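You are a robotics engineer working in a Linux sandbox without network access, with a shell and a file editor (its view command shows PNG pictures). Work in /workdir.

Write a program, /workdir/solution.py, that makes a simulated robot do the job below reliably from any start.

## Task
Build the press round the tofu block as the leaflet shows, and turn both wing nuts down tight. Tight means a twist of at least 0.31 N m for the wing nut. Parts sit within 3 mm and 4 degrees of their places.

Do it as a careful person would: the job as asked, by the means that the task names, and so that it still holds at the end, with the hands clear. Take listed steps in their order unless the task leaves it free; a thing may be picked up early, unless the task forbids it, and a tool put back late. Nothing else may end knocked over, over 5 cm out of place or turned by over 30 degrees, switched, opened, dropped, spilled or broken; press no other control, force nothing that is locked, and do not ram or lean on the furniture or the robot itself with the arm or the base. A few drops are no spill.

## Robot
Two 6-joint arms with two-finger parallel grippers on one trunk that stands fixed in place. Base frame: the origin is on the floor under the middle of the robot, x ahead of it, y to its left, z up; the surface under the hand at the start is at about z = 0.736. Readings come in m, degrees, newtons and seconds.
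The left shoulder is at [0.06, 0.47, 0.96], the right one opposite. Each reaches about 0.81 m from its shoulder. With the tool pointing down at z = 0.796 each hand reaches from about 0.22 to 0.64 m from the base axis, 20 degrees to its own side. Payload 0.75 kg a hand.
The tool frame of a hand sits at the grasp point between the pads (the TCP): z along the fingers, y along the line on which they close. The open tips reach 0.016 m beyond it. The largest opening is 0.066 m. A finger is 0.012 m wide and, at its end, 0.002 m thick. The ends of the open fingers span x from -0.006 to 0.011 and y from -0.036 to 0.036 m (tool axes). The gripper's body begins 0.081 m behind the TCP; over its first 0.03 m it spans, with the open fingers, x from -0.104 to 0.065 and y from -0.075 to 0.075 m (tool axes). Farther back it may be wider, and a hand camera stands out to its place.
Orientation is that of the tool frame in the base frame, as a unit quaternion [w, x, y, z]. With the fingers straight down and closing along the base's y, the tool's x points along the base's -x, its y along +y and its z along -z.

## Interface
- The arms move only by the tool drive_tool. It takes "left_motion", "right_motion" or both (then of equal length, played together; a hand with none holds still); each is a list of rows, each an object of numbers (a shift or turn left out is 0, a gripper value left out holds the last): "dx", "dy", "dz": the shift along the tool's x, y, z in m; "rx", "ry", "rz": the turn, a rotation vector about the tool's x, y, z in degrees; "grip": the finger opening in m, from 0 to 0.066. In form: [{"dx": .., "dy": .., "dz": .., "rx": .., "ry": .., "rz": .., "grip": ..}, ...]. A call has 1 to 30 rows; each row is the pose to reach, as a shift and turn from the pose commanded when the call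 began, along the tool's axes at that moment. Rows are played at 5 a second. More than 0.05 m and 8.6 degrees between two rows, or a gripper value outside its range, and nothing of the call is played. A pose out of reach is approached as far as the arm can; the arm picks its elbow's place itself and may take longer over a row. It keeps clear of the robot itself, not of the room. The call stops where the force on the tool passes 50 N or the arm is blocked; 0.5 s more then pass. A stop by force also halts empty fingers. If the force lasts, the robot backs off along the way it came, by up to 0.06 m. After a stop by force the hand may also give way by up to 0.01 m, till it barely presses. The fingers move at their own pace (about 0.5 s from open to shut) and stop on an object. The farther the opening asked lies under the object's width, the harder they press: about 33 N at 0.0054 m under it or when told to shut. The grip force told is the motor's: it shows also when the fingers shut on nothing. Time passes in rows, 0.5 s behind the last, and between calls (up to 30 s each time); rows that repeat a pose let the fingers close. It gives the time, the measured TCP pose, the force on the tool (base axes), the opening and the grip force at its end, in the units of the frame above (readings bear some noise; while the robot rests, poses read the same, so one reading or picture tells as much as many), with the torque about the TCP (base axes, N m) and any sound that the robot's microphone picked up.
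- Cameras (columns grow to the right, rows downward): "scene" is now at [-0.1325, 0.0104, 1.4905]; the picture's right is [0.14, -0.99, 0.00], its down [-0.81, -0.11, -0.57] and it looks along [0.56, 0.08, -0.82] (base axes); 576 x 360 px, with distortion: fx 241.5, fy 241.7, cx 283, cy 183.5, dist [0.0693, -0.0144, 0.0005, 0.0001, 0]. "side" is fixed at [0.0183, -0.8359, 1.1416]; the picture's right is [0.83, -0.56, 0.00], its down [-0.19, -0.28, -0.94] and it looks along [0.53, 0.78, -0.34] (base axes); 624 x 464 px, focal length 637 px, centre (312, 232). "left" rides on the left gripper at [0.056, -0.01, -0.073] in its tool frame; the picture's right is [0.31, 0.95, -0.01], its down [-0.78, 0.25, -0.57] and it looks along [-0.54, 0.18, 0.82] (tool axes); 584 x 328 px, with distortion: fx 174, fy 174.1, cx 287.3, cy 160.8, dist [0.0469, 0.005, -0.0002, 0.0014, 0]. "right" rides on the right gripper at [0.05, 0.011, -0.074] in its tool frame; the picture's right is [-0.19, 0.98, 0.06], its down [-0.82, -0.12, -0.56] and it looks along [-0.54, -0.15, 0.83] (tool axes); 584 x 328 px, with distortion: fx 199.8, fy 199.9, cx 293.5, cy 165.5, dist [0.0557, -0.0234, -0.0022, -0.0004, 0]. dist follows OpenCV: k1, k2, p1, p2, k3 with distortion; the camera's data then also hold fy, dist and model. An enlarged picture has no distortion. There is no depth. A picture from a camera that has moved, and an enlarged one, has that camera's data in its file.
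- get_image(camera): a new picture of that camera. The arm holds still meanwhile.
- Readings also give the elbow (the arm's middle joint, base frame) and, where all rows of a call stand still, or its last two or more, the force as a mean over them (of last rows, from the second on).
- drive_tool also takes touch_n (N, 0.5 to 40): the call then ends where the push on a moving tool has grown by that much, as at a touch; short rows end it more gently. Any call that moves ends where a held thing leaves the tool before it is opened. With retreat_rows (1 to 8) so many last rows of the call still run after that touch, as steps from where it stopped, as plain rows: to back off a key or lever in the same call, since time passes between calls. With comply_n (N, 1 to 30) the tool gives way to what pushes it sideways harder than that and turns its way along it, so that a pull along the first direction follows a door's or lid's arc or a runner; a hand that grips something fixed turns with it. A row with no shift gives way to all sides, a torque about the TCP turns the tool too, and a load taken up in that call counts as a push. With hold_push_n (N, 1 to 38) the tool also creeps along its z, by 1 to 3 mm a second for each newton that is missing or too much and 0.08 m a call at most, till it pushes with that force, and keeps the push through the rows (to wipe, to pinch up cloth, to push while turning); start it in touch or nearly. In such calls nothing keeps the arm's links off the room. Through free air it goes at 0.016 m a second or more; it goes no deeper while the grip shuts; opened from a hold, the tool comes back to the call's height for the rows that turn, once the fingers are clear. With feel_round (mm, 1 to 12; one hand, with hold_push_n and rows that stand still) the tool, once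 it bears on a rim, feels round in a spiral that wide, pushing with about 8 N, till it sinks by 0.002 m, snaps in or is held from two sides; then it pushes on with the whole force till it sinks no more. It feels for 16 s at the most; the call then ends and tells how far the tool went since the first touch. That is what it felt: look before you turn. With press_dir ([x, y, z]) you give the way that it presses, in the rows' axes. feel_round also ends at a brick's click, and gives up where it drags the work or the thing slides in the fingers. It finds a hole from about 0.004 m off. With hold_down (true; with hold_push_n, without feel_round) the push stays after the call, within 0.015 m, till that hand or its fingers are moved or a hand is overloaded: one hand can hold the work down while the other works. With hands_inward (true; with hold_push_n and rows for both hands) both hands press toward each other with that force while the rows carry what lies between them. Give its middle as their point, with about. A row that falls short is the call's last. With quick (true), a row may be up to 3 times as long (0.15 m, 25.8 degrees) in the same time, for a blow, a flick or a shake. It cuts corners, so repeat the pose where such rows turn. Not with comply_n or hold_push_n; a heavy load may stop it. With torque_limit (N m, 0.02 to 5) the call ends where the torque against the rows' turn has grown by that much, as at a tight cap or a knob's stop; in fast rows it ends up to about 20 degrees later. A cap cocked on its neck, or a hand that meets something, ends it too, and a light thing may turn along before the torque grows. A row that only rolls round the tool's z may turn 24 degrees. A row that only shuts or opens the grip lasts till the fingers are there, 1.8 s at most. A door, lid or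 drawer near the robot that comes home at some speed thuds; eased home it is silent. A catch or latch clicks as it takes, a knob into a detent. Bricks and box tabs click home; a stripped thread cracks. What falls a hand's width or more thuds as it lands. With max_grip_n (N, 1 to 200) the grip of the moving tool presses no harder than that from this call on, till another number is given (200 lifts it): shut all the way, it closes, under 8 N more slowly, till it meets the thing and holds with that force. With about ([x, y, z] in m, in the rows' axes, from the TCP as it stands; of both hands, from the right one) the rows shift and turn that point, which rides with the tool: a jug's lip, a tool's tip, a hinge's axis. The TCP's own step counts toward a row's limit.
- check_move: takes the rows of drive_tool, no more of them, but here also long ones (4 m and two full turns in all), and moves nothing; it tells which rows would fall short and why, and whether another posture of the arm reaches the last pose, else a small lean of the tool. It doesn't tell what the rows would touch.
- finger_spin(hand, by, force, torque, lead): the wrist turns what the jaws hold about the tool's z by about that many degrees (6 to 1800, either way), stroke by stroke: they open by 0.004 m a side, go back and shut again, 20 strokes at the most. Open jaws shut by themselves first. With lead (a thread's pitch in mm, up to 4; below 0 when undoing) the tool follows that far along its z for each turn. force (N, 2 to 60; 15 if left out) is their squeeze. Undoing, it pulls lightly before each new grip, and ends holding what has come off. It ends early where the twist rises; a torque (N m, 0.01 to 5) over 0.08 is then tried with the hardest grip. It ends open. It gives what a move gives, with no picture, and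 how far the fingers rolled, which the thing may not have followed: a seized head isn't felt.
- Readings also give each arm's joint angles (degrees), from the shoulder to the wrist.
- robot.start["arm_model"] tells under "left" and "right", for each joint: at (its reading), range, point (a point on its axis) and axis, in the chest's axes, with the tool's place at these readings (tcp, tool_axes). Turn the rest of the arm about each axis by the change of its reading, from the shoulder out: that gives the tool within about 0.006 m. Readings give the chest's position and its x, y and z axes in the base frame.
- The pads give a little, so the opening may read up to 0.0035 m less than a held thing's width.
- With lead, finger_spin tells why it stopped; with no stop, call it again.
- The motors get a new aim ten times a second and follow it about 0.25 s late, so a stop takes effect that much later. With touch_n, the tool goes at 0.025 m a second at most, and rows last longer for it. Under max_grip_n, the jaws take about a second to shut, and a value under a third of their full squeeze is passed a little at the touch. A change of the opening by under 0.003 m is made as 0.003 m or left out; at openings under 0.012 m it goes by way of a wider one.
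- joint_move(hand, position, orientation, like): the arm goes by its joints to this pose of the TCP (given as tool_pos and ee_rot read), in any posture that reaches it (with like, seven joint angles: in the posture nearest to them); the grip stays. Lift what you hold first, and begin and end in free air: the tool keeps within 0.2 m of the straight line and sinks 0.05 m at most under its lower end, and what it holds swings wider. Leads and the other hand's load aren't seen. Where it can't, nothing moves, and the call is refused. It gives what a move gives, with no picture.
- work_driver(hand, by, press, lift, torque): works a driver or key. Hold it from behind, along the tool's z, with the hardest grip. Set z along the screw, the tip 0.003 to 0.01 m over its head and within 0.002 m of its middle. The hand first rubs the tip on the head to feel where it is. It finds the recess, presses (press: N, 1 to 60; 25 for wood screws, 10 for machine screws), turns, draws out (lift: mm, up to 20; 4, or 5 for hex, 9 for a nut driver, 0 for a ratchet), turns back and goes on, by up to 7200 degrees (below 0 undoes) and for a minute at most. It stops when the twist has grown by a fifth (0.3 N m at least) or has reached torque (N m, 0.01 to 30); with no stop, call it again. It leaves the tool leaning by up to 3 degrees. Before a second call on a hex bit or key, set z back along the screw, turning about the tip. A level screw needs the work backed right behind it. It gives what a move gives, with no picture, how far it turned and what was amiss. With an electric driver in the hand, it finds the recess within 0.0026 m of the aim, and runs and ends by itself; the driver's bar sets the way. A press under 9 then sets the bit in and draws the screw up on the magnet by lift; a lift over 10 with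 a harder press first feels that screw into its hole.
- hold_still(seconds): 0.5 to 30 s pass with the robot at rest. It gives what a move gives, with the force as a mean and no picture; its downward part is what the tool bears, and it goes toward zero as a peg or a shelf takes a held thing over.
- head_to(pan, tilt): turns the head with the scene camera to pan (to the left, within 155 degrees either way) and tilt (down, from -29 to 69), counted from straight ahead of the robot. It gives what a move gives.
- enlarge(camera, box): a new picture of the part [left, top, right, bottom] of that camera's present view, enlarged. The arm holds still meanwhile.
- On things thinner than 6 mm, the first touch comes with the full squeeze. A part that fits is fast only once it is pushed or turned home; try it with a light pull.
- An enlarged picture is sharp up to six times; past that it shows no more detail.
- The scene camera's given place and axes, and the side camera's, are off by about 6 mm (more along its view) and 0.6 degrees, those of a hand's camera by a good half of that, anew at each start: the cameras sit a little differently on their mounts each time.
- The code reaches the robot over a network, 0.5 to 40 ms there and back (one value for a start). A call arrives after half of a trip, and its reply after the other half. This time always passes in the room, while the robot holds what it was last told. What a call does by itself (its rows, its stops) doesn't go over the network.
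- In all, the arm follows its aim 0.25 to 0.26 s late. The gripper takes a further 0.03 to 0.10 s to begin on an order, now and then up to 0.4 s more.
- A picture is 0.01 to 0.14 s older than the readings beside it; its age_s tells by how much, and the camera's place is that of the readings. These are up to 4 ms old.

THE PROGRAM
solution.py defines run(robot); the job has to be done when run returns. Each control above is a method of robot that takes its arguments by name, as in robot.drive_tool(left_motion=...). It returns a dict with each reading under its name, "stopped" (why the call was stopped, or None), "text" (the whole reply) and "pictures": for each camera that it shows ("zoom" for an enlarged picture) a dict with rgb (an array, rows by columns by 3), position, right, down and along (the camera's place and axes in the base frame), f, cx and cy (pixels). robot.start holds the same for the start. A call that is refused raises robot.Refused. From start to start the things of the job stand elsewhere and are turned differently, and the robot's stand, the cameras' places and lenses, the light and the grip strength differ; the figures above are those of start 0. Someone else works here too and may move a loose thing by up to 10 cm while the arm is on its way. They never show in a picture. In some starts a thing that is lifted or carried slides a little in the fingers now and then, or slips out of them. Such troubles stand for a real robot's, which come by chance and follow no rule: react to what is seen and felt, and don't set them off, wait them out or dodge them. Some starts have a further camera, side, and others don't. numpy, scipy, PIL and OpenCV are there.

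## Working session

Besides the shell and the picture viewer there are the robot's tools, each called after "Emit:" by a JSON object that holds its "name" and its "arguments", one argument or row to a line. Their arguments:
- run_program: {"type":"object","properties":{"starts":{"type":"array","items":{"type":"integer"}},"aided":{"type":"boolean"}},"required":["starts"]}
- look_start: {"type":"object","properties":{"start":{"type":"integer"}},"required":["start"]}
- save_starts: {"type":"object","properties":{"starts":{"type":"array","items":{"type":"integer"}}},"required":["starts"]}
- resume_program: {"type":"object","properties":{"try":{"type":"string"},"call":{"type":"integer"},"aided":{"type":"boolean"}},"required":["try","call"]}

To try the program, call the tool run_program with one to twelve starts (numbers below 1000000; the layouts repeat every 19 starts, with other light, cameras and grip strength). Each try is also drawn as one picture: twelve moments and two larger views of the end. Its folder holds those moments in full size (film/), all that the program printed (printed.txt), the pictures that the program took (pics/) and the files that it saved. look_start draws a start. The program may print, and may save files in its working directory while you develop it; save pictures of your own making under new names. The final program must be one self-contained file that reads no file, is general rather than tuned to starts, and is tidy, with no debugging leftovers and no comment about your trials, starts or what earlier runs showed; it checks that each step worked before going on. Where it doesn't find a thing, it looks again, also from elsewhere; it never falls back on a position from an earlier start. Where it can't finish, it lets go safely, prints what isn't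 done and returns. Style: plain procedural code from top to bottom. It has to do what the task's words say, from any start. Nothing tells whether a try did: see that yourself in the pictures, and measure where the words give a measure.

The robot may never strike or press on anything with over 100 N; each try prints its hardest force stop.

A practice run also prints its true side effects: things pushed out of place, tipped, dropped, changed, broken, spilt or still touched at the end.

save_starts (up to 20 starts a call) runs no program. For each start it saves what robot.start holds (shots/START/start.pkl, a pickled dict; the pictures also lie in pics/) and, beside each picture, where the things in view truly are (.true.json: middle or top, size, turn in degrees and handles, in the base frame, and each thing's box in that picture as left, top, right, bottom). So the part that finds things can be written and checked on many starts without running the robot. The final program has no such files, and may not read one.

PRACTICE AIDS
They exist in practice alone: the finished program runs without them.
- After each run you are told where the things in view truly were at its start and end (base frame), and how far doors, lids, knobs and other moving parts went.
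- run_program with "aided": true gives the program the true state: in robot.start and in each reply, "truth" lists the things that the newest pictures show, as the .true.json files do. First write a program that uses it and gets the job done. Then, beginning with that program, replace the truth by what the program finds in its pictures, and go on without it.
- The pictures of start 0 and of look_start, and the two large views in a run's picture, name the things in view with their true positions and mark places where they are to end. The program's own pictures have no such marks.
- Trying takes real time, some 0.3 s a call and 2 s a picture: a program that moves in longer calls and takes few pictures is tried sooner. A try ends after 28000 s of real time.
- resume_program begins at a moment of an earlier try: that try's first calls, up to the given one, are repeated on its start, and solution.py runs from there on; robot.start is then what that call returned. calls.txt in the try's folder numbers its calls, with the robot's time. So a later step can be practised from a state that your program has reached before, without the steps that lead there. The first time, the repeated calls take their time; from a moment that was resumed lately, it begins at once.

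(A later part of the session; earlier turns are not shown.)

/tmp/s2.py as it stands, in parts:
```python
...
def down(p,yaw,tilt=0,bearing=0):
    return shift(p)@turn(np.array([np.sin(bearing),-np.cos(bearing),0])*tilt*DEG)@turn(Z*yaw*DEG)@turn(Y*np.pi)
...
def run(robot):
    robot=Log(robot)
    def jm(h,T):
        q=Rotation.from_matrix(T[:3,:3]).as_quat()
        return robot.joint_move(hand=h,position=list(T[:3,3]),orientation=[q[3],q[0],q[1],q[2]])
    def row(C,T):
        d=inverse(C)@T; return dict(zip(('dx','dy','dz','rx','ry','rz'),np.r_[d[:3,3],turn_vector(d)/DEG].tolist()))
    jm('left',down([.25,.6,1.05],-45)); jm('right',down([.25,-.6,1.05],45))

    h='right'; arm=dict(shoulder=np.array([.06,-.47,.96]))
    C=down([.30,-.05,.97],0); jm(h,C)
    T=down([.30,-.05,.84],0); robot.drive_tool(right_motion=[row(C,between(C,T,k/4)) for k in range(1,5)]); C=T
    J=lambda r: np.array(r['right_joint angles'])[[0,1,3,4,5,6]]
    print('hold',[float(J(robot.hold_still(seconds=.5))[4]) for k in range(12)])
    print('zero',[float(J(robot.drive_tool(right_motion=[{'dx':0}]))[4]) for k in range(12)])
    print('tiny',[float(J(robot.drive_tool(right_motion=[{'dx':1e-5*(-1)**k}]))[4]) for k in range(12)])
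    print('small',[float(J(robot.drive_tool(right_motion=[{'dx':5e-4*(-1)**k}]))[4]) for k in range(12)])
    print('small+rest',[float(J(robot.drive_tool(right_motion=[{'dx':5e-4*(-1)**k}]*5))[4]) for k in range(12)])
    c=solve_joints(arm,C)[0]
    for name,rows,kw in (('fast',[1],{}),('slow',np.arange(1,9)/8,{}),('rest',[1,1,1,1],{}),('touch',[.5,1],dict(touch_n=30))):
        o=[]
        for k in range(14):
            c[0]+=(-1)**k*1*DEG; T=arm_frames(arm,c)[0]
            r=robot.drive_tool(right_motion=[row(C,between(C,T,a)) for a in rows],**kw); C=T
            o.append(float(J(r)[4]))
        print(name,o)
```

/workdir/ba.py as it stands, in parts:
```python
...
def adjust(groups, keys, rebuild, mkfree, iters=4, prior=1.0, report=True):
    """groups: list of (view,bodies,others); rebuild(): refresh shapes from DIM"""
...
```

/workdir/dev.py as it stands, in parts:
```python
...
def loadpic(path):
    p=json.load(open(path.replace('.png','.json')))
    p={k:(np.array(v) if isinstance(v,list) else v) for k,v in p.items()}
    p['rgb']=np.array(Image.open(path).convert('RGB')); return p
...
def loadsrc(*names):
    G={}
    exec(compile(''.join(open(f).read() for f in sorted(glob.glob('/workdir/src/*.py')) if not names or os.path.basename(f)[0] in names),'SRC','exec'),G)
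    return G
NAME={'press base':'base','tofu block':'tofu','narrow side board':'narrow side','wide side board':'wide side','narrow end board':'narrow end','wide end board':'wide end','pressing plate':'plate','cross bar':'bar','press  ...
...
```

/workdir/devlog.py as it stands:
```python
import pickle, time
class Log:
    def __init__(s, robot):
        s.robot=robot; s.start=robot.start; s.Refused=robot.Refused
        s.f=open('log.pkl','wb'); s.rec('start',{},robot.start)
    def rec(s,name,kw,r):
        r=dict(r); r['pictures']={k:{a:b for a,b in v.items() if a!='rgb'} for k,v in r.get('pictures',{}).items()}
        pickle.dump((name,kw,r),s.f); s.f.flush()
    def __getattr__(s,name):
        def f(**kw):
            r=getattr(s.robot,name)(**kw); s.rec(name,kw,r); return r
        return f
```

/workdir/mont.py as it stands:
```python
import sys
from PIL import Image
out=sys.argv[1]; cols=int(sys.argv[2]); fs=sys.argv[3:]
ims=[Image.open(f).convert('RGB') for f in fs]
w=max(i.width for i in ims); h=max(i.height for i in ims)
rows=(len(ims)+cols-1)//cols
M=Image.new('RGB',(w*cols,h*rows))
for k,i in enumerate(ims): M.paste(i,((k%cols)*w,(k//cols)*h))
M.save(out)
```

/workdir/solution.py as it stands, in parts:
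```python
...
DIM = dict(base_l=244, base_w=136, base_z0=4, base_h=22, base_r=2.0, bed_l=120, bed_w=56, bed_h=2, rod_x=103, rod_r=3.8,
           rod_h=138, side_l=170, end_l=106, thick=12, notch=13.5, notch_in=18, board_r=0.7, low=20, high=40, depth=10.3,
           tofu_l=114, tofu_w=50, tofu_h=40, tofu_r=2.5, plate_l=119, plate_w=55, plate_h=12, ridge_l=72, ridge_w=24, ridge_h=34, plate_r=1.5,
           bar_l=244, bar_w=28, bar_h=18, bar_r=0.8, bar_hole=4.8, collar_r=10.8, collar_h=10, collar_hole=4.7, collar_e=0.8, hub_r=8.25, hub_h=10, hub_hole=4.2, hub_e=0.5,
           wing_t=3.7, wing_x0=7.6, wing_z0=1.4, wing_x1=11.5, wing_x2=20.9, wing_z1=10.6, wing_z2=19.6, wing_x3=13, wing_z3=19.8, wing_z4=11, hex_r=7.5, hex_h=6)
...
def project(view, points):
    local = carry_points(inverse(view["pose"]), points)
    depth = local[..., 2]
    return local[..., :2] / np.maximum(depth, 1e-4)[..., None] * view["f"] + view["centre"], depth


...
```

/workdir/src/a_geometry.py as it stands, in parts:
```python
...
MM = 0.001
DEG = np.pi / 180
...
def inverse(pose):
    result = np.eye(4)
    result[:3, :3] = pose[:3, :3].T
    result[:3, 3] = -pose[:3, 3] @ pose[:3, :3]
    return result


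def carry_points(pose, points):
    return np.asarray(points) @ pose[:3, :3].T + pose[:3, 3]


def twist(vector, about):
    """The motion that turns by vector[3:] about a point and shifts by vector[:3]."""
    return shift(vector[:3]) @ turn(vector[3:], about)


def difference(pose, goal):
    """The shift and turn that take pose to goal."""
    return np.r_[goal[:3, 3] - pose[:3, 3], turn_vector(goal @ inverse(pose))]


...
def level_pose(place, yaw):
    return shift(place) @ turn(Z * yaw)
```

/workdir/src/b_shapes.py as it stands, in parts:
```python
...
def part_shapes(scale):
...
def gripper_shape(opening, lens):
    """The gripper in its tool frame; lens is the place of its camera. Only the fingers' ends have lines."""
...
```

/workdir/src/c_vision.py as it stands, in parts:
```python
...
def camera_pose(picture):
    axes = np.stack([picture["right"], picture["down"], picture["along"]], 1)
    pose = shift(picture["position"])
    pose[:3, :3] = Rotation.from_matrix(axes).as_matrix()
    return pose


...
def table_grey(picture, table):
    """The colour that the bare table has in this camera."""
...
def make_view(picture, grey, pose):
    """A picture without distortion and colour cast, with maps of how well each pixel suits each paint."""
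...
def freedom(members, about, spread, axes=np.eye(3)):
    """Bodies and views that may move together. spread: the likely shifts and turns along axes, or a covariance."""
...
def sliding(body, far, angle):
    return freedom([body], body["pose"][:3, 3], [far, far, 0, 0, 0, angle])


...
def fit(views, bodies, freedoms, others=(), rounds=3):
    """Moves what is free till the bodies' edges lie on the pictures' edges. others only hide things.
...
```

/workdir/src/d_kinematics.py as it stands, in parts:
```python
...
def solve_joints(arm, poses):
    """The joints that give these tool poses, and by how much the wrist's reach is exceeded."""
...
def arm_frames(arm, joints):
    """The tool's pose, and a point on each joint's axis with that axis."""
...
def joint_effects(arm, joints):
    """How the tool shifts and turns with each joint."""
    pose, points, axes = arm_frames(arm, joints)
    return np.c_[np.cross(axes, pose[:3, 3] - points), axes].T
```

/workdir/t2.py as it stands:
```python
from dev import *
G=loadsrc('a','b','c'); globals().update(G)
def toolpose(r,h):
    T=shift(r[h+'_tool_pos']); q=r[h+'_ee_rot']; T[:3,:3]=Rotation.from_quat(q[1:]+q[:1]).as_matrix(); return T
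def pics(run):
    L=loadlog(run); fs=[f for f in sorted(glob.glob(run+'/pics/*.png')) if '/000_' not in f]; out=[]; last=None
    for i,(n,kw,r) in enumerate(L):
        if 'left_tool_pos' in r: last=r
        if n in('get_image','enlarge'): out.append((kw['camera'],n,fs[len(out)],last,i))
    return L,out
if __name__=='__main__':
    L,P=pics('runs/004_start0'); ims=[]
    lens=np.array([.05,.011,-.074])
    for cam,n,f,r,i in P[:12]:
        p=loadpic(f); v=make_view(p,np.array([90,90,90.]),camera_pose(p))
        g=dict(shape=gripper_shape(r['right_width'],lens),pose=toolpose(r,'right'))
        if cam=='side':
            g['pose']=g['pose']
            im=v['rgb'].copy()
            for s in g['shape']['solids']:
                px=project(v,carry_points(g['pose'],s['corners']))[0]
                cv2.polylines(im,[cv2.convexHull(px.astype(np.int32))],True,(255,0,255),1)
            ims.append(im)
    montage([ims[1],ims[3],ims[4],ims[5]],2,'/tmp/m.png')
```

```bash
cd /workdir; cat > t9.py <<'E'
from t2 import *
globals().update(loadsrc('a','b','c','d'))
OUT=[]
for run in('runs/007_start1','runs/007_start3'):
    L,P=pics(run); st=L[0][2]; T=st['truth']
    SC=np.mean([t['size'][0]/n for t in T for k,n in(('press base',.244),('wide side board',.170),('wide end board',.106),('pressing plate',.119)) if t['name']==k]); z=T[0]['foot_top_z'][0]
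    shapes=part_shapes(SC)
    bodies=[dict(kind=NAME[t['name']],shape=shapes[NAME[t['name']]],pose=level_pose([t['centre'][0],t['centre'][1],z+(0.004 if 'tofu' in t['name'] else 0)],t['yaw']*DEG)) for t in T]
    ps=[loadpic(f) for cam,n,f,r,i in P if n=='enlarge']; grey=table_grey(ps[0],z)
    sv=[make_view(p,grey,camera_pose(p)) for p in ps[1:]]
    big=np.array([.006,.006,.006,.6*DEG,.6*DEG,.6*DEG])
    fit(sv,bodies,[freedom(sv,sv[0]['pose'][:3,3],big)]); fit(sv,bodies,[freedom(sv,sv[0]['pose'][:3,3],big/3)]+[sliding(b,.0005,.4*DEG) for b in bodies])
    print(run,SC,(difference(camera_pose(ps[0]),sv[0]['pose'])/np.r_[[MM]*3,[DEG]*3]).round(2),[round(b['match'],2) for b in bodies])
    for h in('left','right'):
        p=st['pictures'][h]; gr=table_grey(p,z); M=inverse(toolpose(st,h))@camera_pose(p)
        ps=[loadpic(f) for cam,n,f,r,i in P if cam==h]; rs=[r for cam,n,f,r,i in P if cam==h]
        vs=[make_view(p,gr,M.copy()) for p in ps]; gs=gripper_shape(.066,np.array([0,0,-.2]))
        fit(vs[:5],[dict(shape=gs,pose=np.eye(4))],[freedom(vs[:5],M[:3,3],[.003]*3+[.25*DEG]*3)]); M2=vs[0]['pose']
        print(h,(difference(M,M2)/np.r_[[MM]*3,[DEG]*3]).round(2))
        D=[]; e=np.zeros(6)
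        for p,v,r in zip(ps,vs,rs):
            moved=[t for t in r['truth'] if t['name']=='press base' and t['centre']!=T[0]['centre']]
            Tr=camera_pose(p)@inverse(M); g=dict(shape=gs,pose=twist(e,Tr[:3,3])@Tr,margin=.002); v['pose']=g['pose']@M2
            fr=freedom([v,g],Tr[:3,3],[.008,.008,.008,2.5*DEG,2.5*DEG,2.5*DEG])
            fit([v],[b for b in bodies if not moved or b['kind'] not in('base','wide end')],[fr],[g])
            if v['match']>.75:
                D.append((Tr,difference(Tr,g['pose']),fr['doubt'])); e=np.mean([d[1] for d in D],0)
            print(round(v['match'],2),end=' ')
        print((e/np.r_[[MM]*3,[DEG]*3]).round(1)); OUT.append((h,D))
pickle.dump(OUT,open('/tmp/cal.pkl','wb'))
E
python3 t9.py
cat > t10.py <<'E'
from t2 import *
globals().update(loadsrc('a','b','c','d'))
from scipy.optimize import minimize
np.set_printoptions(suppress=True,linewidth=200)
OUT=pickle.load(open('/tmp/cal.pkl','rb'))
def skew(v): return np.cross(np.eye(3),v)
def feats(arm,T):
    q=solve_joints(arm,T)[0]; J=joint_effects(arm,q); P,pts,ax=arm_frames(arm,q); R=T[:3,:3]; p=T[:3,3]; O=np.zeros((3,3))
    F={}
    F['wt']=np.r_[np.eye(3),O]*MM; F['wr']=np.r_[-skew(p-[.5,0,.75]),np.eye(3)]*DEG*.1; F['rr']=np.r_[O,np.eye(3)]*DEG; F['sc']=np.r_[p-[.5,0,.75],0,0,0][:,None]*.001
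    F['tt']=np.r_[R,O]*MM; F['tr']=np.r_[O,R]*DEG
    for j in range(6): F['o%d'%j]=J[:,j:j+1]*DEG; F['g%d'%j]=J[:,j:j+1]*[np.sin(q[j]),np.cos(q[j])]*DEG
    F['h2']=np.concatenate([J*np.sin(2*q),J*np.cos(2*q)],1)*DEG*.3
    com=carry_points(T,[-.02,0,-.11]); tq=np.cross(com-pts,-Z); tq=(tq*ax).sum(1)
    F['c12']=J[:,1:3]*tq[1:3]*DEG; F['c35']=J[:,3:]*tq[3:]*10*DEG; F['b35']=J[:,3:]*np.tanh(tq[3:]/.005)*DEG*.3
    return F
DATA=[]
for h,D in OUT:
    arm=dict(shoulder=np.array([.06,.47 if h=='left' else -.47,.96]))
    Fs=[feats(arm,d[0]) for d in D]; keys=list(Fs[0])
    from scipy.linalg import block_diag
    K=[np.concatenate([F[k] for F in Fs]) for k in keys]
    DATA.append(([k@k.T for k in K],np.concatenate([d[1] for d in D]),block_diag(*[d[2] for d in D]),len(D)))
def cov(x,Ks,N,n): return sum(np.exp(2*a)*k for a,k in zip(x,Ks))+np.exp(2*x[-3])*N+np.diag(np.tile(np.r_[[np.exp(x[-2])*MM]*3,[np.exp(x[-1])*.1*DEG]*3]**2,n))
def nll(x):
    t=0.05*(x@x)
    for Ks,y,N,n in DATA:
        C=cov(x,Ks,N,n); t+=.5*y@np.linalg.solve(C,y)+.5*np.linalg.slogdet(C)[1]
    return t
r=minimize(nll,np.zeros(len(keys)+3)-.5,method='L-BFGS-B',options=dict(maxiter=60,eps=1e-4))
print({k:round(float(np.exp(a)),2) for k,a in zip(keys+['N','wp','wr_'],r.x)})
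for Ks,y,N,n in DATA:
    Ci=np.linalg.inv(cov(r.x,Ks,N,n)); a=Ci@y
    E=np.array([np.linalg.solve(Ci[6*i:6*i+6,6*i:6*i+6],a[6*i:6*i+6]) for i in range(n)])/np.r_[[MM]*3,[DEG]*3]
    print(n,E.std(0).round(2),(y.reshape(-1,6).std(0)/np.r_[[MM]*3,[DEG]*3]).round(2))
E
python3 t10.py
```

```text
runs/007_start1 1.0834196716112985 [ 5.56 -1.69  4.    0.4   0.34 -0.13] [0.96, 0.98, 1.0, 0.99, 0.94, 0.97, 0.97, 0.95, 0.97, 0.96, 1.0, 0.99, 0.84, 0.99, 0.97, 0.98]Traceback (most recent call last):
  File "/workdir/t9.py", line 15, in <module>
    p=st['pictures'][h]; gr=table_grey(p,z); M=inverse(toolpose(st,h))@camera_pose(p)
                            ~~~~~~~~~~^^^^^
  File "SRC", line 302, in table_grey
KeyError: 'rgb'
Traceback (most recent call last):
  File "/workdir/t10.py", line 5, in <module>
    OUT=pickle.load(open('/tmp/cal.pkl','rb'))
                    ~~~~^^^^^^^^^^^^^^^^^^^^^
FileNotFoundError: [Errno 2] No such file or directory: '/tmp/cal.pkl'
```

```bash
cd /workdir; sed -i "s|p=st\['pictures'\]\[h\]; gr|p=loadpic(f'{run}/pics/000_{h}.png'); gr|" t9.py; export OMP_NUM_THREADS=1; python3 t9.py && python3 t10.py
```

```text
runs/007_start1 1.0834196716112985 [ 5.56 -1.69  4.    0.4   0.34 -0.13] [0.96, 0.98, 1.0, 0.99, 0.94, 0.97, 0.97, 0.95, 0.97, 0.96, 1.0, 0.99, 0.84, 0.99, 0.97, 0.98]
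left [ 5.81 -0.26 -4.21 -0.02 -0.17 -0.13]
0.95 0.97 0.97 0.95 0.97 0.95 0.81 0.89 0.88 0.98 0.95 0.94 0.94 0.96 0.82 0.95 0.86 0.97 0.92 0.97 0.99 0.88 [-1.4 -3.7  2.5 -1.7 -1.6 -1.2]
right [ 5.09  1.5  -6.93  0.23 -0.09 -0.05]
0.92 0.96 0.94 0.92 0.94 0.9 0.95 0.9 0.96 0.91 0.93 0.94 0.92 0.91 0.9 0.9 0.89 0.9 0.9 0.92 0.89 0.88 [-2.9  7.4  3.9  1.7 -3.1 -1. ]
runs/007_start3 1.0282209852700746 [ 2.62 -3.04  1.22 -0.27 -0.12  0.54] [0.98, 0.98, 0.99, 1.0, 0.97, 0.97, 0.97, 0.95, 0.96, 0.93, 1.0, 0.99, 0.99, 0.99, 0.98, 0.95]
left [-2.82 -3.57  2.07 -0.15  0.14  0.12]
0.9 0.93 0.97 0.9 0.98 0.94 0.87 0.88 0.92 0.94 0.95 0.91 0.9 0.93 0.89 0.92 0.85 0.96 0.93 0.9 0.95 0.88 [ 0.9  2.8 -1.5  0.8  1.1  1.6]
right [-5.66 -1.46  2.84 -0.04 -0.16  0.34]
0.96 0.95 0.95 0.92 0.95 0.97 0.98 0.92 0.95 0.93 0.92 0.94 0.95 0.96 0.97 0.96 0.92 0.97 0.92 0.96 0.94 0.97 [ 0.2 -2.   2.3  3.5  2.1 -2.5]
{'wt': 5.27, 'wr': 3.33, 'rr': 0.1, 'sc': 0.65, 'tt': 0.65, 'tr': 0.12, 'o0': 0.7, 'g0': 0.08, 'o1': 0.36, 'g1': 0.03, 'o2': 0.3, 'g2': 0.02, 'o3': 1.98, 'g3': 0.16, 'o4': 2.15, 'g4': 0.11, 'o5': 1.54, 'g5': 0.01, 'h2': 0.05, 'c12': 0.09, 'c35': 0.03, 'b35': 0.02, 'N': 1.09, 'wp': 0.21, 'wr_': 0.25}
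22 [0.32 0.63 0.8  0.13 0.12 0.07] [1.35 1.96 1.23 0.56 0.4  0.41]
22 [0.41 0.39 0.51 0.09 0.09 0.05] [2.31 2.47 1.62 0.7  0.39 0.62]
22 [0.39 0.43 0.42 0.09 0.09 0.04] [0.86 1.27 0.65 0.5  0.3  0.27]
22 [0.51 0.33 0.49 0.08 0.11 0.05] [0.89 1.57 2.46 0.37 0.65 0.51]
```

```bash
cd /workdir
python3 - <<'E'
s=open('/tmp/s.py').read()
s=s[:s.index("    jm('left',down")]+'''
    jm('left',down([.22,.66,1.05],0)); jm('right',down([.22,-.66,1.05],0))
    robot.head_to(pan=0,tilt=50)
    sc=robot.get_image(camera='scene')['pictures']['scene']
    v=dict(pose=camera_pose(sc),f=sc['f'],centre=np.array([sc['cx'],sc['cy']]))
    for y0,y1 in((-.6,.6),(-.6,0),(-.3,.3),(0,.6)):
        px=project(v,np.array([(x,y,.74) for x in(.27,.84) for y in(y0,y1)]))[0]
        robot.enlarge(camera='scene',box=[int(a) for a in np.r_[px.min(0),px.max(0)]])
'''
open('/tmp/s2.py','w').write(s)
E
cat src/[a-d]*.py devlog.py /tmp/s2.py > solution.py
```

```text
(no output)
```

Emit:
{"name": "run_program", "arguments": {
  "starts": [21,4,24,8],
  "aided": true
}}

```text
start 21: the program ran to its end; ended at 7 s after 8 calls; force stops 0; side effects: none; picture: runs/009_start21/film.png
truly, at the start (base frame, m): press base middle [0.456, -0.023, 0.799], turned -90.0 degrees; tofu block middle [0.61, -0.089, 0.756], turned 83.0 degrees; narrow side board middle [0.397, 0.241, 0.743], turned -80.0 degrees; narrow side board middle [0.499, 0.255, 0.743], turned -100.0 degrees; wide end board middle [0.379, -0.238, 0.752], turned -19.0 degrees; wide end board middle [0.491, -0.262, 0.752], turned 12.0 degrees; wide side board middle [0.57, 0.228, 0.752], turned -77.0 degrees; wide side board middle [0.633, 0.193, 0.752], turned -93.0 degrees; narrow end board middle [0.497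, -0.348, 0.743], turned -9.0 degrees; narrow end board middle [0.37, -0.39, 0.743], turned 21.0 degrees; pressing plate middle [0.618, -0.271, 0.749], turned -92.0 degrees; cross bar middle [0.667, 0.14, 0.742], turned -96.0 degrees; press collar middle [0.486, 0.398, 0.738], turned -73.0 degrees; press collar middle [0.675, 0.36, 0.738], turned -86.0 degrees; wing nut middle [0.47, -0.447, 0.743], turned -65.0 degrees; wing nut middle [0.753, -0.348, 0.743], turned -31.0 degrees
truly, at the end (base frame, m): press base middle [0.456, -0.023, 0.799], turned -90.0 degrees; tofu block middle [0.61, -0.089, 0.756], turned 83.0 degrees; narrow side board middle [0.397, 0.241, 0.743], turned -80.0 degrees; narrow side board middle [0.499, 0.255, 0.743], turned -100.0 degrees; wide end board middle [0.379, -0.238, 0.752], turned -19.0 degrees; wide end board middle [0.491, -0.262, 0.752], turned 12.0 degrees; wide side board middle [0.57, 0.228, 0.752], turned -77.0 degrees; wide side board middle [0.633, 0.193, 0.752], turned -93.0 degrees; narrow end board middle [0.497, -0.348, 0.743], turned -9.0 degrees; narrow end board middle [0.37, -0.39, 0.743], turned 21.0 degrees; pressing plate middle [0.618, -0.271, 0.749], turned -92.0 degrees; cross bar middle [0.667, 0.14, 0.742], turned -96.0 degrees; press collar middle [0.486, 0.398, 0.738], turned -73.0 degrees; press collar middle [0.675, 0.36, 0.738], turned -86.0 degrees; wing nut middle [0.47, -0.447, 0.743], turned -65.0 degrees; wing nut middle [0.753, -0.348, 0.743], turned -31.0 degrees

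start 4: the program ran to its end; ended at 6 s after 8 calls; force stops 0; side effects: none; picture: runs/009_start4/film.png
truly, at the start (base frame, m): press base middle [0.491, -0.061, 0.813], turned -93.0 degrees; tofu block middle [0.642, -0.031, 0.765], turned 88.0 degrees; narrow side board middle [0.466, 0.24, 0.751], turned -112.0 degrees; narrow side board middle [0.513, 0.21, 0.751], turned -95.0 degrees; wide end board middle [0.564, -0.236, 0.761], turned 4.0 degrees; wide end board middle [0.568, -0.28, 0.761], turned 6.0 degrees; wide side board middle [0.568, 0.262, 0.761], turned -84.0 degrees; wide side board middle [0.631, 0.193, 0.761], turned -78.0 degrees; narrow end board middle [0.552, -0.323, 0.751], turned -2.0 degrees; narrow end board middle [0.489, -0.383, 0.751], turned -48.0 degrees; pressing plate middle [0.737, -0.262, 0.758], turned -89.0 degrees; cross bar middle [0.687, 0.246, 0.75], turned -89.0 degrees; press collar middle [0.643, 0.395, 0.745], turned -65.0 degrees; press collar middle [0.485, 0.42, 0.745], turned -80.0 degrees; wing nut middle [0.57, -0.411, 0.751], turned -38.0 degrees; wing nut middle [0.671, -0.285, 0.751], turned -39.0 degrees
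truly, at the end (base frame, m): press base middle [0.491, -0.061, 0.813], turned -93.0 degrees; tofu block middle [0.642, -0.031, 0.765], turned 88.0 degrees; narrow side board middle [0.466, 0.24, 0.751], turned -112.0 degrees; narrow side board middle [0.513, 0.21, 0.751], turned -95.0 degrees; wide end board middle [0.564, -0.236, 0.761], turned 4.0 degrees; wide end board middle [0.568, -0.28, 0.761], turned 6.0 degrees; wide side board middle [0.568, 0.262, 0.761], turned -84.0 degrees; wide side board middle [0.631, 0.193, 0.761], turned -78.0 degrees; narrow end board middle [0.552, -0.323, 0.751], turned -2.0 degrees; narrow end board middle [0.489, -0.383, 0.751], turned -48.0 degrees; pressing plate middle [0.737, -0.262, 0.758], turned -89.0 degrees; cross bar middle [0.687, 0.246, 0.75], turned -89.0 degrees; press collar middle [0.643, 0.395, 0.745], turned -65.0 degrees; press collar middle [0.485, 0.42, 0.745], turned -80.0 degrees; wing nut middle [0.57, -0.411, 0.751], turned -38.0 degrees; wing nut middle [0.671, -0.285, 0.751], turned -39.0 degrees

start 24: the program ran to its end; ended at 7 s after 8 calls; force stops 0; side effects: none; picture: runs/009_start24/film.png
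truly, at the start (base frame, m): press base middle [0.457, -0.027, 0.807], turned -102.0 degrees; tofu block middle [0.629, -0.054, 0.761], turned 79.0 degrees; narrow side board middle [0.449, 0.251, 0.748], turned -90.0 degrees; narrow side board middle [0.5, 0.235, 0.748], turned -97.0 degrees; wide end board middle [0.418, -0.238, 0.758], turned 8.0 degrees; wide end board middle [0.562, -0.21, 0.758], turned 35.0 degrees; wide side board middle [0.564, 0.235, 0.758], turned -93.0 degrees; wide side board middle [0.617, 0.264, 0.758], turned -96.0 degrees; narrow end board middle [0.62, -0.274, 0.748], turned 52.0 degrees; narrow end board middle [0.435, -0.309, 0.748], turned -41.0 degrees; pressing plate middle [0.719, -0.206, 0.755], turned -66.0 degrees; cross bar middle [0.676, 0.197, 0.747], turned -92.0 degrees; press collar middle [0.629, 0.376, 0.742], turned -103.0 degrees; press collar middle [0.526, 0.378, 0.742], turned -56.0 degrees; wing nut middle [0.55, -0.43, 0.748], turned -32.0 degrees; wing nut middle [0.763, -0.367, 0.748], turned -60.0 degrees
truly, at the end (base frame, m): press base middle [0.457, -0.027, 0.807], turned -102.0 degrees; tofu block middle [0.629, -0.054, 0.761], turned 79.0 degrees; narrow side board middle [0.449, 0.251, 0.748], turned -90.0 degrees; narrow side board middle [0.5, 0.235, 0.748], turned -97.0 degrees; wide end board middle [0.418, -0.238, 0.758], turned 8.0 degrees; wide end board middle [0.562, -0.21, 0.758], turned 35.0 degrees; wide side board middle [0.564, 0.235, 0.758], turned -93.0 degrees; wide side board middle [0.617, 0.264, 0.758], turned -96.0 degrees; narrow end board middle [0.62, -0.274, 0.748], turned 52.0 degrees; narrow end board middle [0.435, -0.309, 0.748], turned -41.0 degrees; pressing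 plate middle [0.719, -0.206, 0.755], turned -66.0 degrees; cross bar middle [0.676, 0.197, 0.747], turned -92.0 degrees; press collar middle [0.629, 0.376, 0.742], turned -103.0 degrees; press collar middle [0.526, 0.378, 0.742], turned -56.0 degrees; wing nut middle [0.55, -0.43, 0.748], turned -32.0 degrees; wing nut middle [0.763, -0.367, 0.748], turned -60.0 degrees

start 8: the program ran to its end; ended at 7 s after 8 calls; force stops 0; side effects: none; picture: runs/009_start8/film.png
truly, at the start (base frame, m): press base middle [0.545, -0.009, 0.8], turned -105.0 degrees; tofu block middle [0.671, -0.089, 0.755], turned -92.0 degrees; narrow side board middle [0.426, 0.132, 0.741], turned -86.0 degrees; narrow side board middle [0.527, 0.234, 0.741], turned -97.0 degrees; wide end board middle [0.505, -0.188, 0.751], turned 21.0 degrees; wide end board middle [0.496, -0.27, 0.751], turned 41.0 degrees; wide side board middle [0.581, 0.231, 0.751], turned -101.0 degrees; wide side board middle [0.636, 0.224, 0.751], turned -90.0 degrees; narrow end board middle [0.509, -0.355, 0.741], turned -15.0 degrees; narrow end board middle [0.551, -0.439, 0.741], turned -6.0 degrees; pressing plate middle [0.676, -0.277, 0.748], turned -48.0 degrees; cross bar middle [0.702, 0.211, 0.74], turned -84.0 degrees; press collar middle [0.571, 0.357, 0.736], turned -44.0 degrees; press collar middle [0.524, 0.392, 0.736], turned -72.0 degrees; wing nut middle [0.727, -0.431, 0.741], turned -76.0 degrees; wing nut middle [0.655, -0.441, 0.741], turned -82.0 degrees
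truly, at the end (base frame, m): press base middle [0.545, -0.009, 0.8], turned -105.0 degrees; tofu block middle [0.671, -0.089, 0.755], turned -92.0 degrees; narrow side board middle [0.426, 0.132, 0.741], turned -86.0 degrees; narrow side board middle [0.527, 0.234, 0.741], turned -97.0 degrees; wide end board middle [0.505, -0.188, 0.751], turned 21.0 degrees; wide end board middle [0.496, -0.27, 0.751], turned 41.0 degrees; wide side board middle [0.581, 0.231, 0.751], turned -101.0 degrees; wide side board middle [0.636, 0.224, 0.751], turned -90.0 degrees; narrow end board middle [0.509, -0.355, 0.741], turned -15.0 degrees; narrow end board middle [0.551, -0.439, 0.741], turned -6.0 degrees; pressing plate middle [0.676, -0.277, 0.748], turned -48.0 degrees; cross bar middle [0.702, 0.211, 0.74], turned -84.0 degrees; press collar middle [0.571, 0.357, 0.736], turned -44.0 degrees; press collar middle [0.524, 0.392, 0.736], turned -72.0 degrees; wing nut middle [0.727, -0.431, 0.741], turned -76.0 degrees; wing nut middle [0.655, -0.441, 0.741], turned -82.0 degrees
```

```bash
cd /workdir; python3 mont.py /tmp/m.png 3 runs/009_start{21,4,8}/pics/00[6-8]_zoom.png; ls runs/009_start4/pics; cat runs/009_start4/pics/007_zoom.json
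```

```text
000_left.json
000_left.png
000_right.json
000_right.png
000_scene.json
000_scene.png
000_side.json
000_side.png
005_scene.json
005_scene.png
006_zoom.json
006_zoom.png
007_zoom.json
007_zoom.png
008_zoom.json
008_zoom.png
009_zoom.json
009_zoom.png
{"position": [-0.1262, -0.0, 1.4977], "right": [-0.0007, -1.0, 0.0], "down": [-0.7659, 0.0005, -0.643], "along": [0.643, -0.0004, -0.7659], "f": 828.6, "cx": 1.3, "cy": 177.4, "age_s": 0.118}
```

View /tmp/m.png

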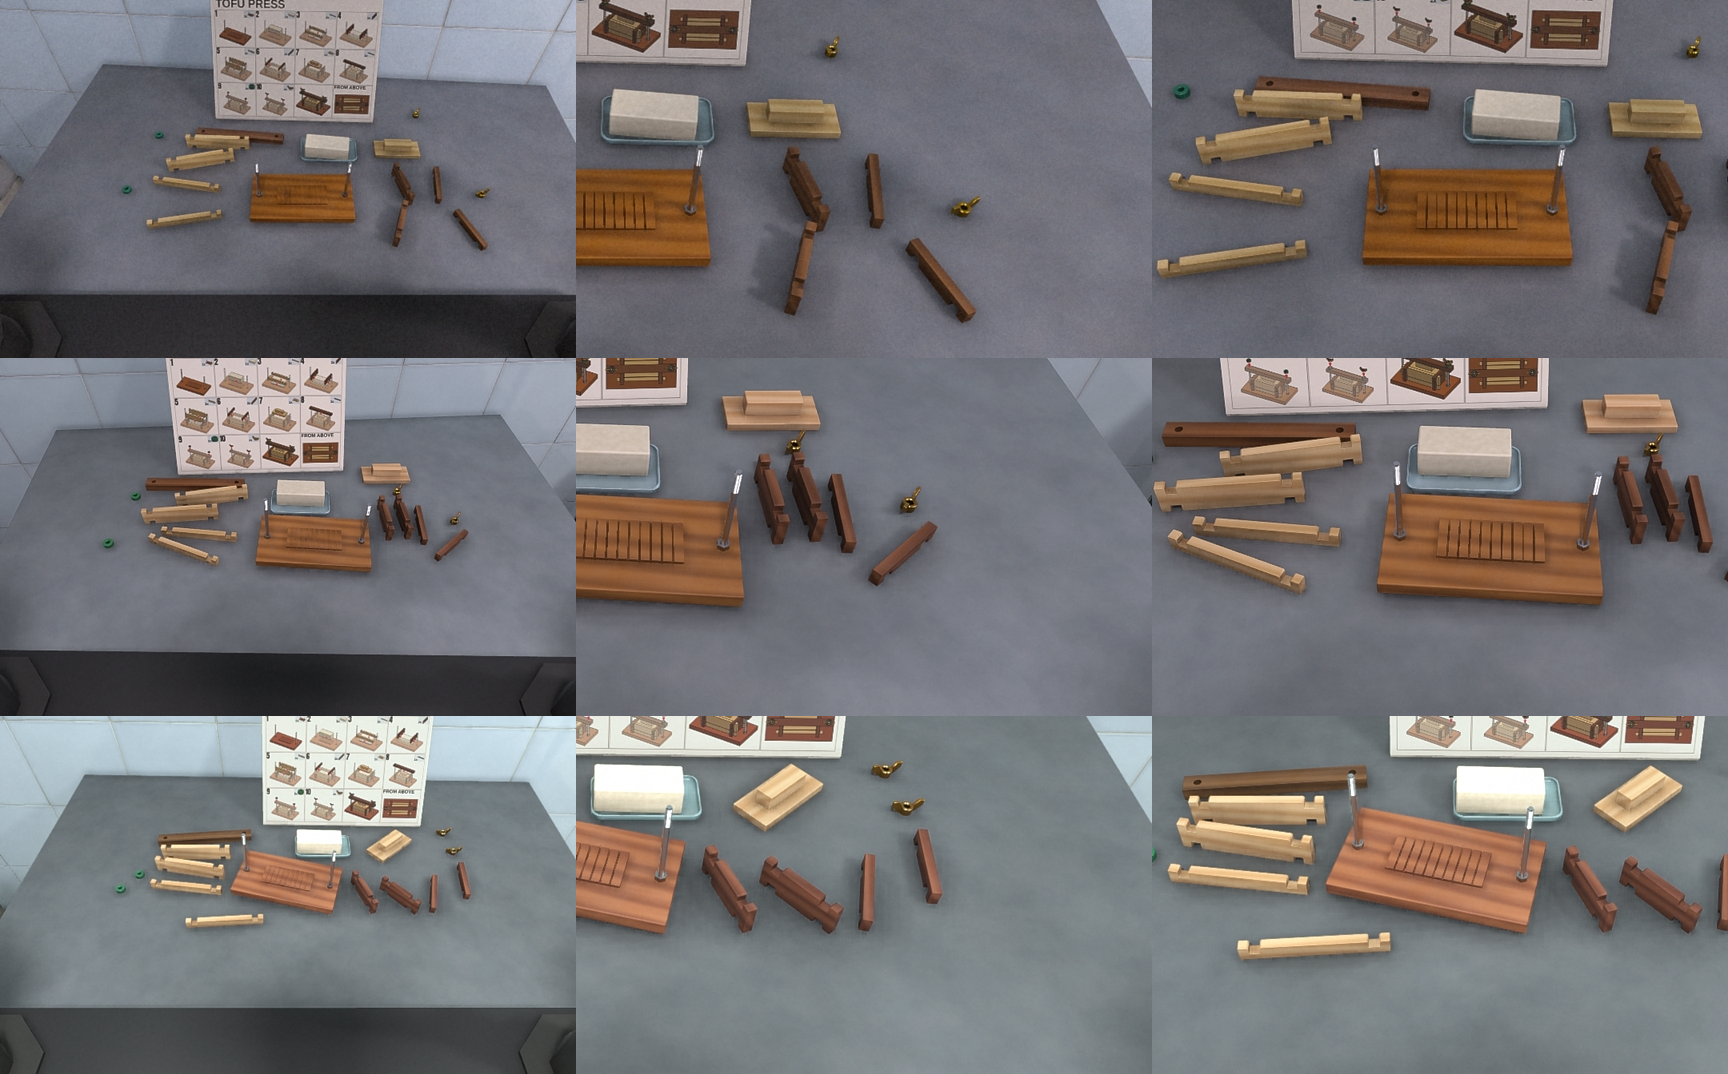

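```bash
cd /workdir && ls -la && wc -l src/*.py && cat src/a_geometry.py
```

```text
total 120
drwxr-xr-x  7 agent agent  4096 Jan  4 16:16 .
drwxr-xr-x 22 root  root   4096 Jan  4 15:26 ..
-rw-r--r--  1 agent agent  1844 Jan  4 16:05 ba.py
-rw-r--r--  1 agent agent  1638 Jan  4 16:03 dev.py
-rw-r--r--  1 agent agent   520 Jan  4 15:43 devlog.py
-rw-r--r--  1 agent agent   333 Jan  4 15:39 mont.py
drwxr-xr-x  2 agent agent  4096 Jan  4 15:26 pics
drwxr-xr-x 14 agent agent  4096 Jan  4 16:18 runs
drwxr-xr-x 11 agent agent  4096 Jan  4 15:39 shots
-rw-r--r--  1 agent agent 32027 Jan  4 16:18 solution.py
drwxr-xr-x  2 agent agent  4096 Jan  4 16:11 src
drwxr-xr-x  3 agent agent  4096 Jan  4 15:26 start0
-rw-r--r--  1 agent agent  1100 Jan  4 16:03 t1.py
-rw-r--r--  1 agent agent  2078 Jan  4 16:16 t10.py
-rw-r--r--  1 agent agent  1168 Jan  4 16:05 t2.py
-rw-r--r--  1 agent agent  1139 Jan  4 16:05 t3.py
-rw-r--r--  1 agent agent  1833 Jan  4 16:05 t4.py
-rw-r--r--  1 agent agent  1981 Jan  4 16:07 t5.py
-rw-r--r--  1 agent agent  1466 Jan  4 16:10 t6.py
-rw-r--r--  1 agent agent  1082 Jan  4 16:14 t7.py
-rw-r--r--  1 agent agent   568 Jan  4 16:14 t8.py
-rw-r--r--  1 agent agent  2314 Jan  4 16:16 t9.py
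   88 src/a_geometry.py
  185 src/b_shapes.py
  285 src/c_vision.py
   41 src/d_kinematics.py
  599 total
"""Builds the tofu press round the tofu block and tightens both wing nuts.

The parts are found by fitting their shapes to the edges in the pictures. The same fit tells where a hand truly is
and how a part sits in its fingers, so every part is aimed by sight and checked once it has been let go.
"""
import cv2
import numpy as np
from scipy.ndimage import gaussian_filter1d
from scipy.spatial import ConvexHull
from scipy.spatial.transform import Rotation

MM = 0.001
DEG = np.pi / 180
X, Y, Z = np.eye(3)


class Failed(Exception):
    """A step did not work."""


# ---------------------------------------------------------------- geometry

def unit(v):
    return v / (np.linalg.norm(v, axis=-1, keepdims=True) + 1e-12)


def length(v):
    return float(np.linalg.norm(v))


def wrap(angle, period=2 * np.pi):
    return (angle + period / 2) % period - period / 2


def ramp(value, low, high):
    return np.clip((value - low) / (high - low), 0, 1)


def shift(by):
    pose = np.eye(4)
    pose[:3, 3] = by
    return pose


def turn(vector, about=(0, 0, 0)):
    pose = np.eye(4)
    pose[:3, :3] = cv2.Rodrigues(np.array(vector, float))[0]
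    pose[:3, 3] = about - pose[:3, :3] @ about
    return pose


def turn_vector(pose):
    return Rotation.from_matrix(pose[:3, :3]).as_rotvec()


def inverse(pose):
    result = np.eye(4)
    result[:3, :3] = pose[:3, :3].T
    result[:3, 3] = -pose[:3, 3] @ pose[:3, :3]
    return result


def carry_points(pose, points):
    return np.asarray(points) @ pose[:3, :3].T + pose[:3, 3]


def twist(vector, about):
    """The motion that turns by vector[3:] about a point and shifts by vector[:3]."""
    return shift(vector[:3]) @ turn(vector[3:], about)


def difference(pose, goal):
    """The shift and turn that take pose to goal."""
    return np.r_[goal[:3, 3] - pose[:3, 3], turn_vector(goal @ inverse(pose))]


def between(pose, goal, share):
    return twist(difference(pose, goal) * share, pose[:3, 3]) @ pose


def yaw_of(pose):
    return np.arctan2(pose[1, 0], pose[0, 0])


def level_pose(place, yaw):
    return shift(place) @ turn(Z * yaw)
```

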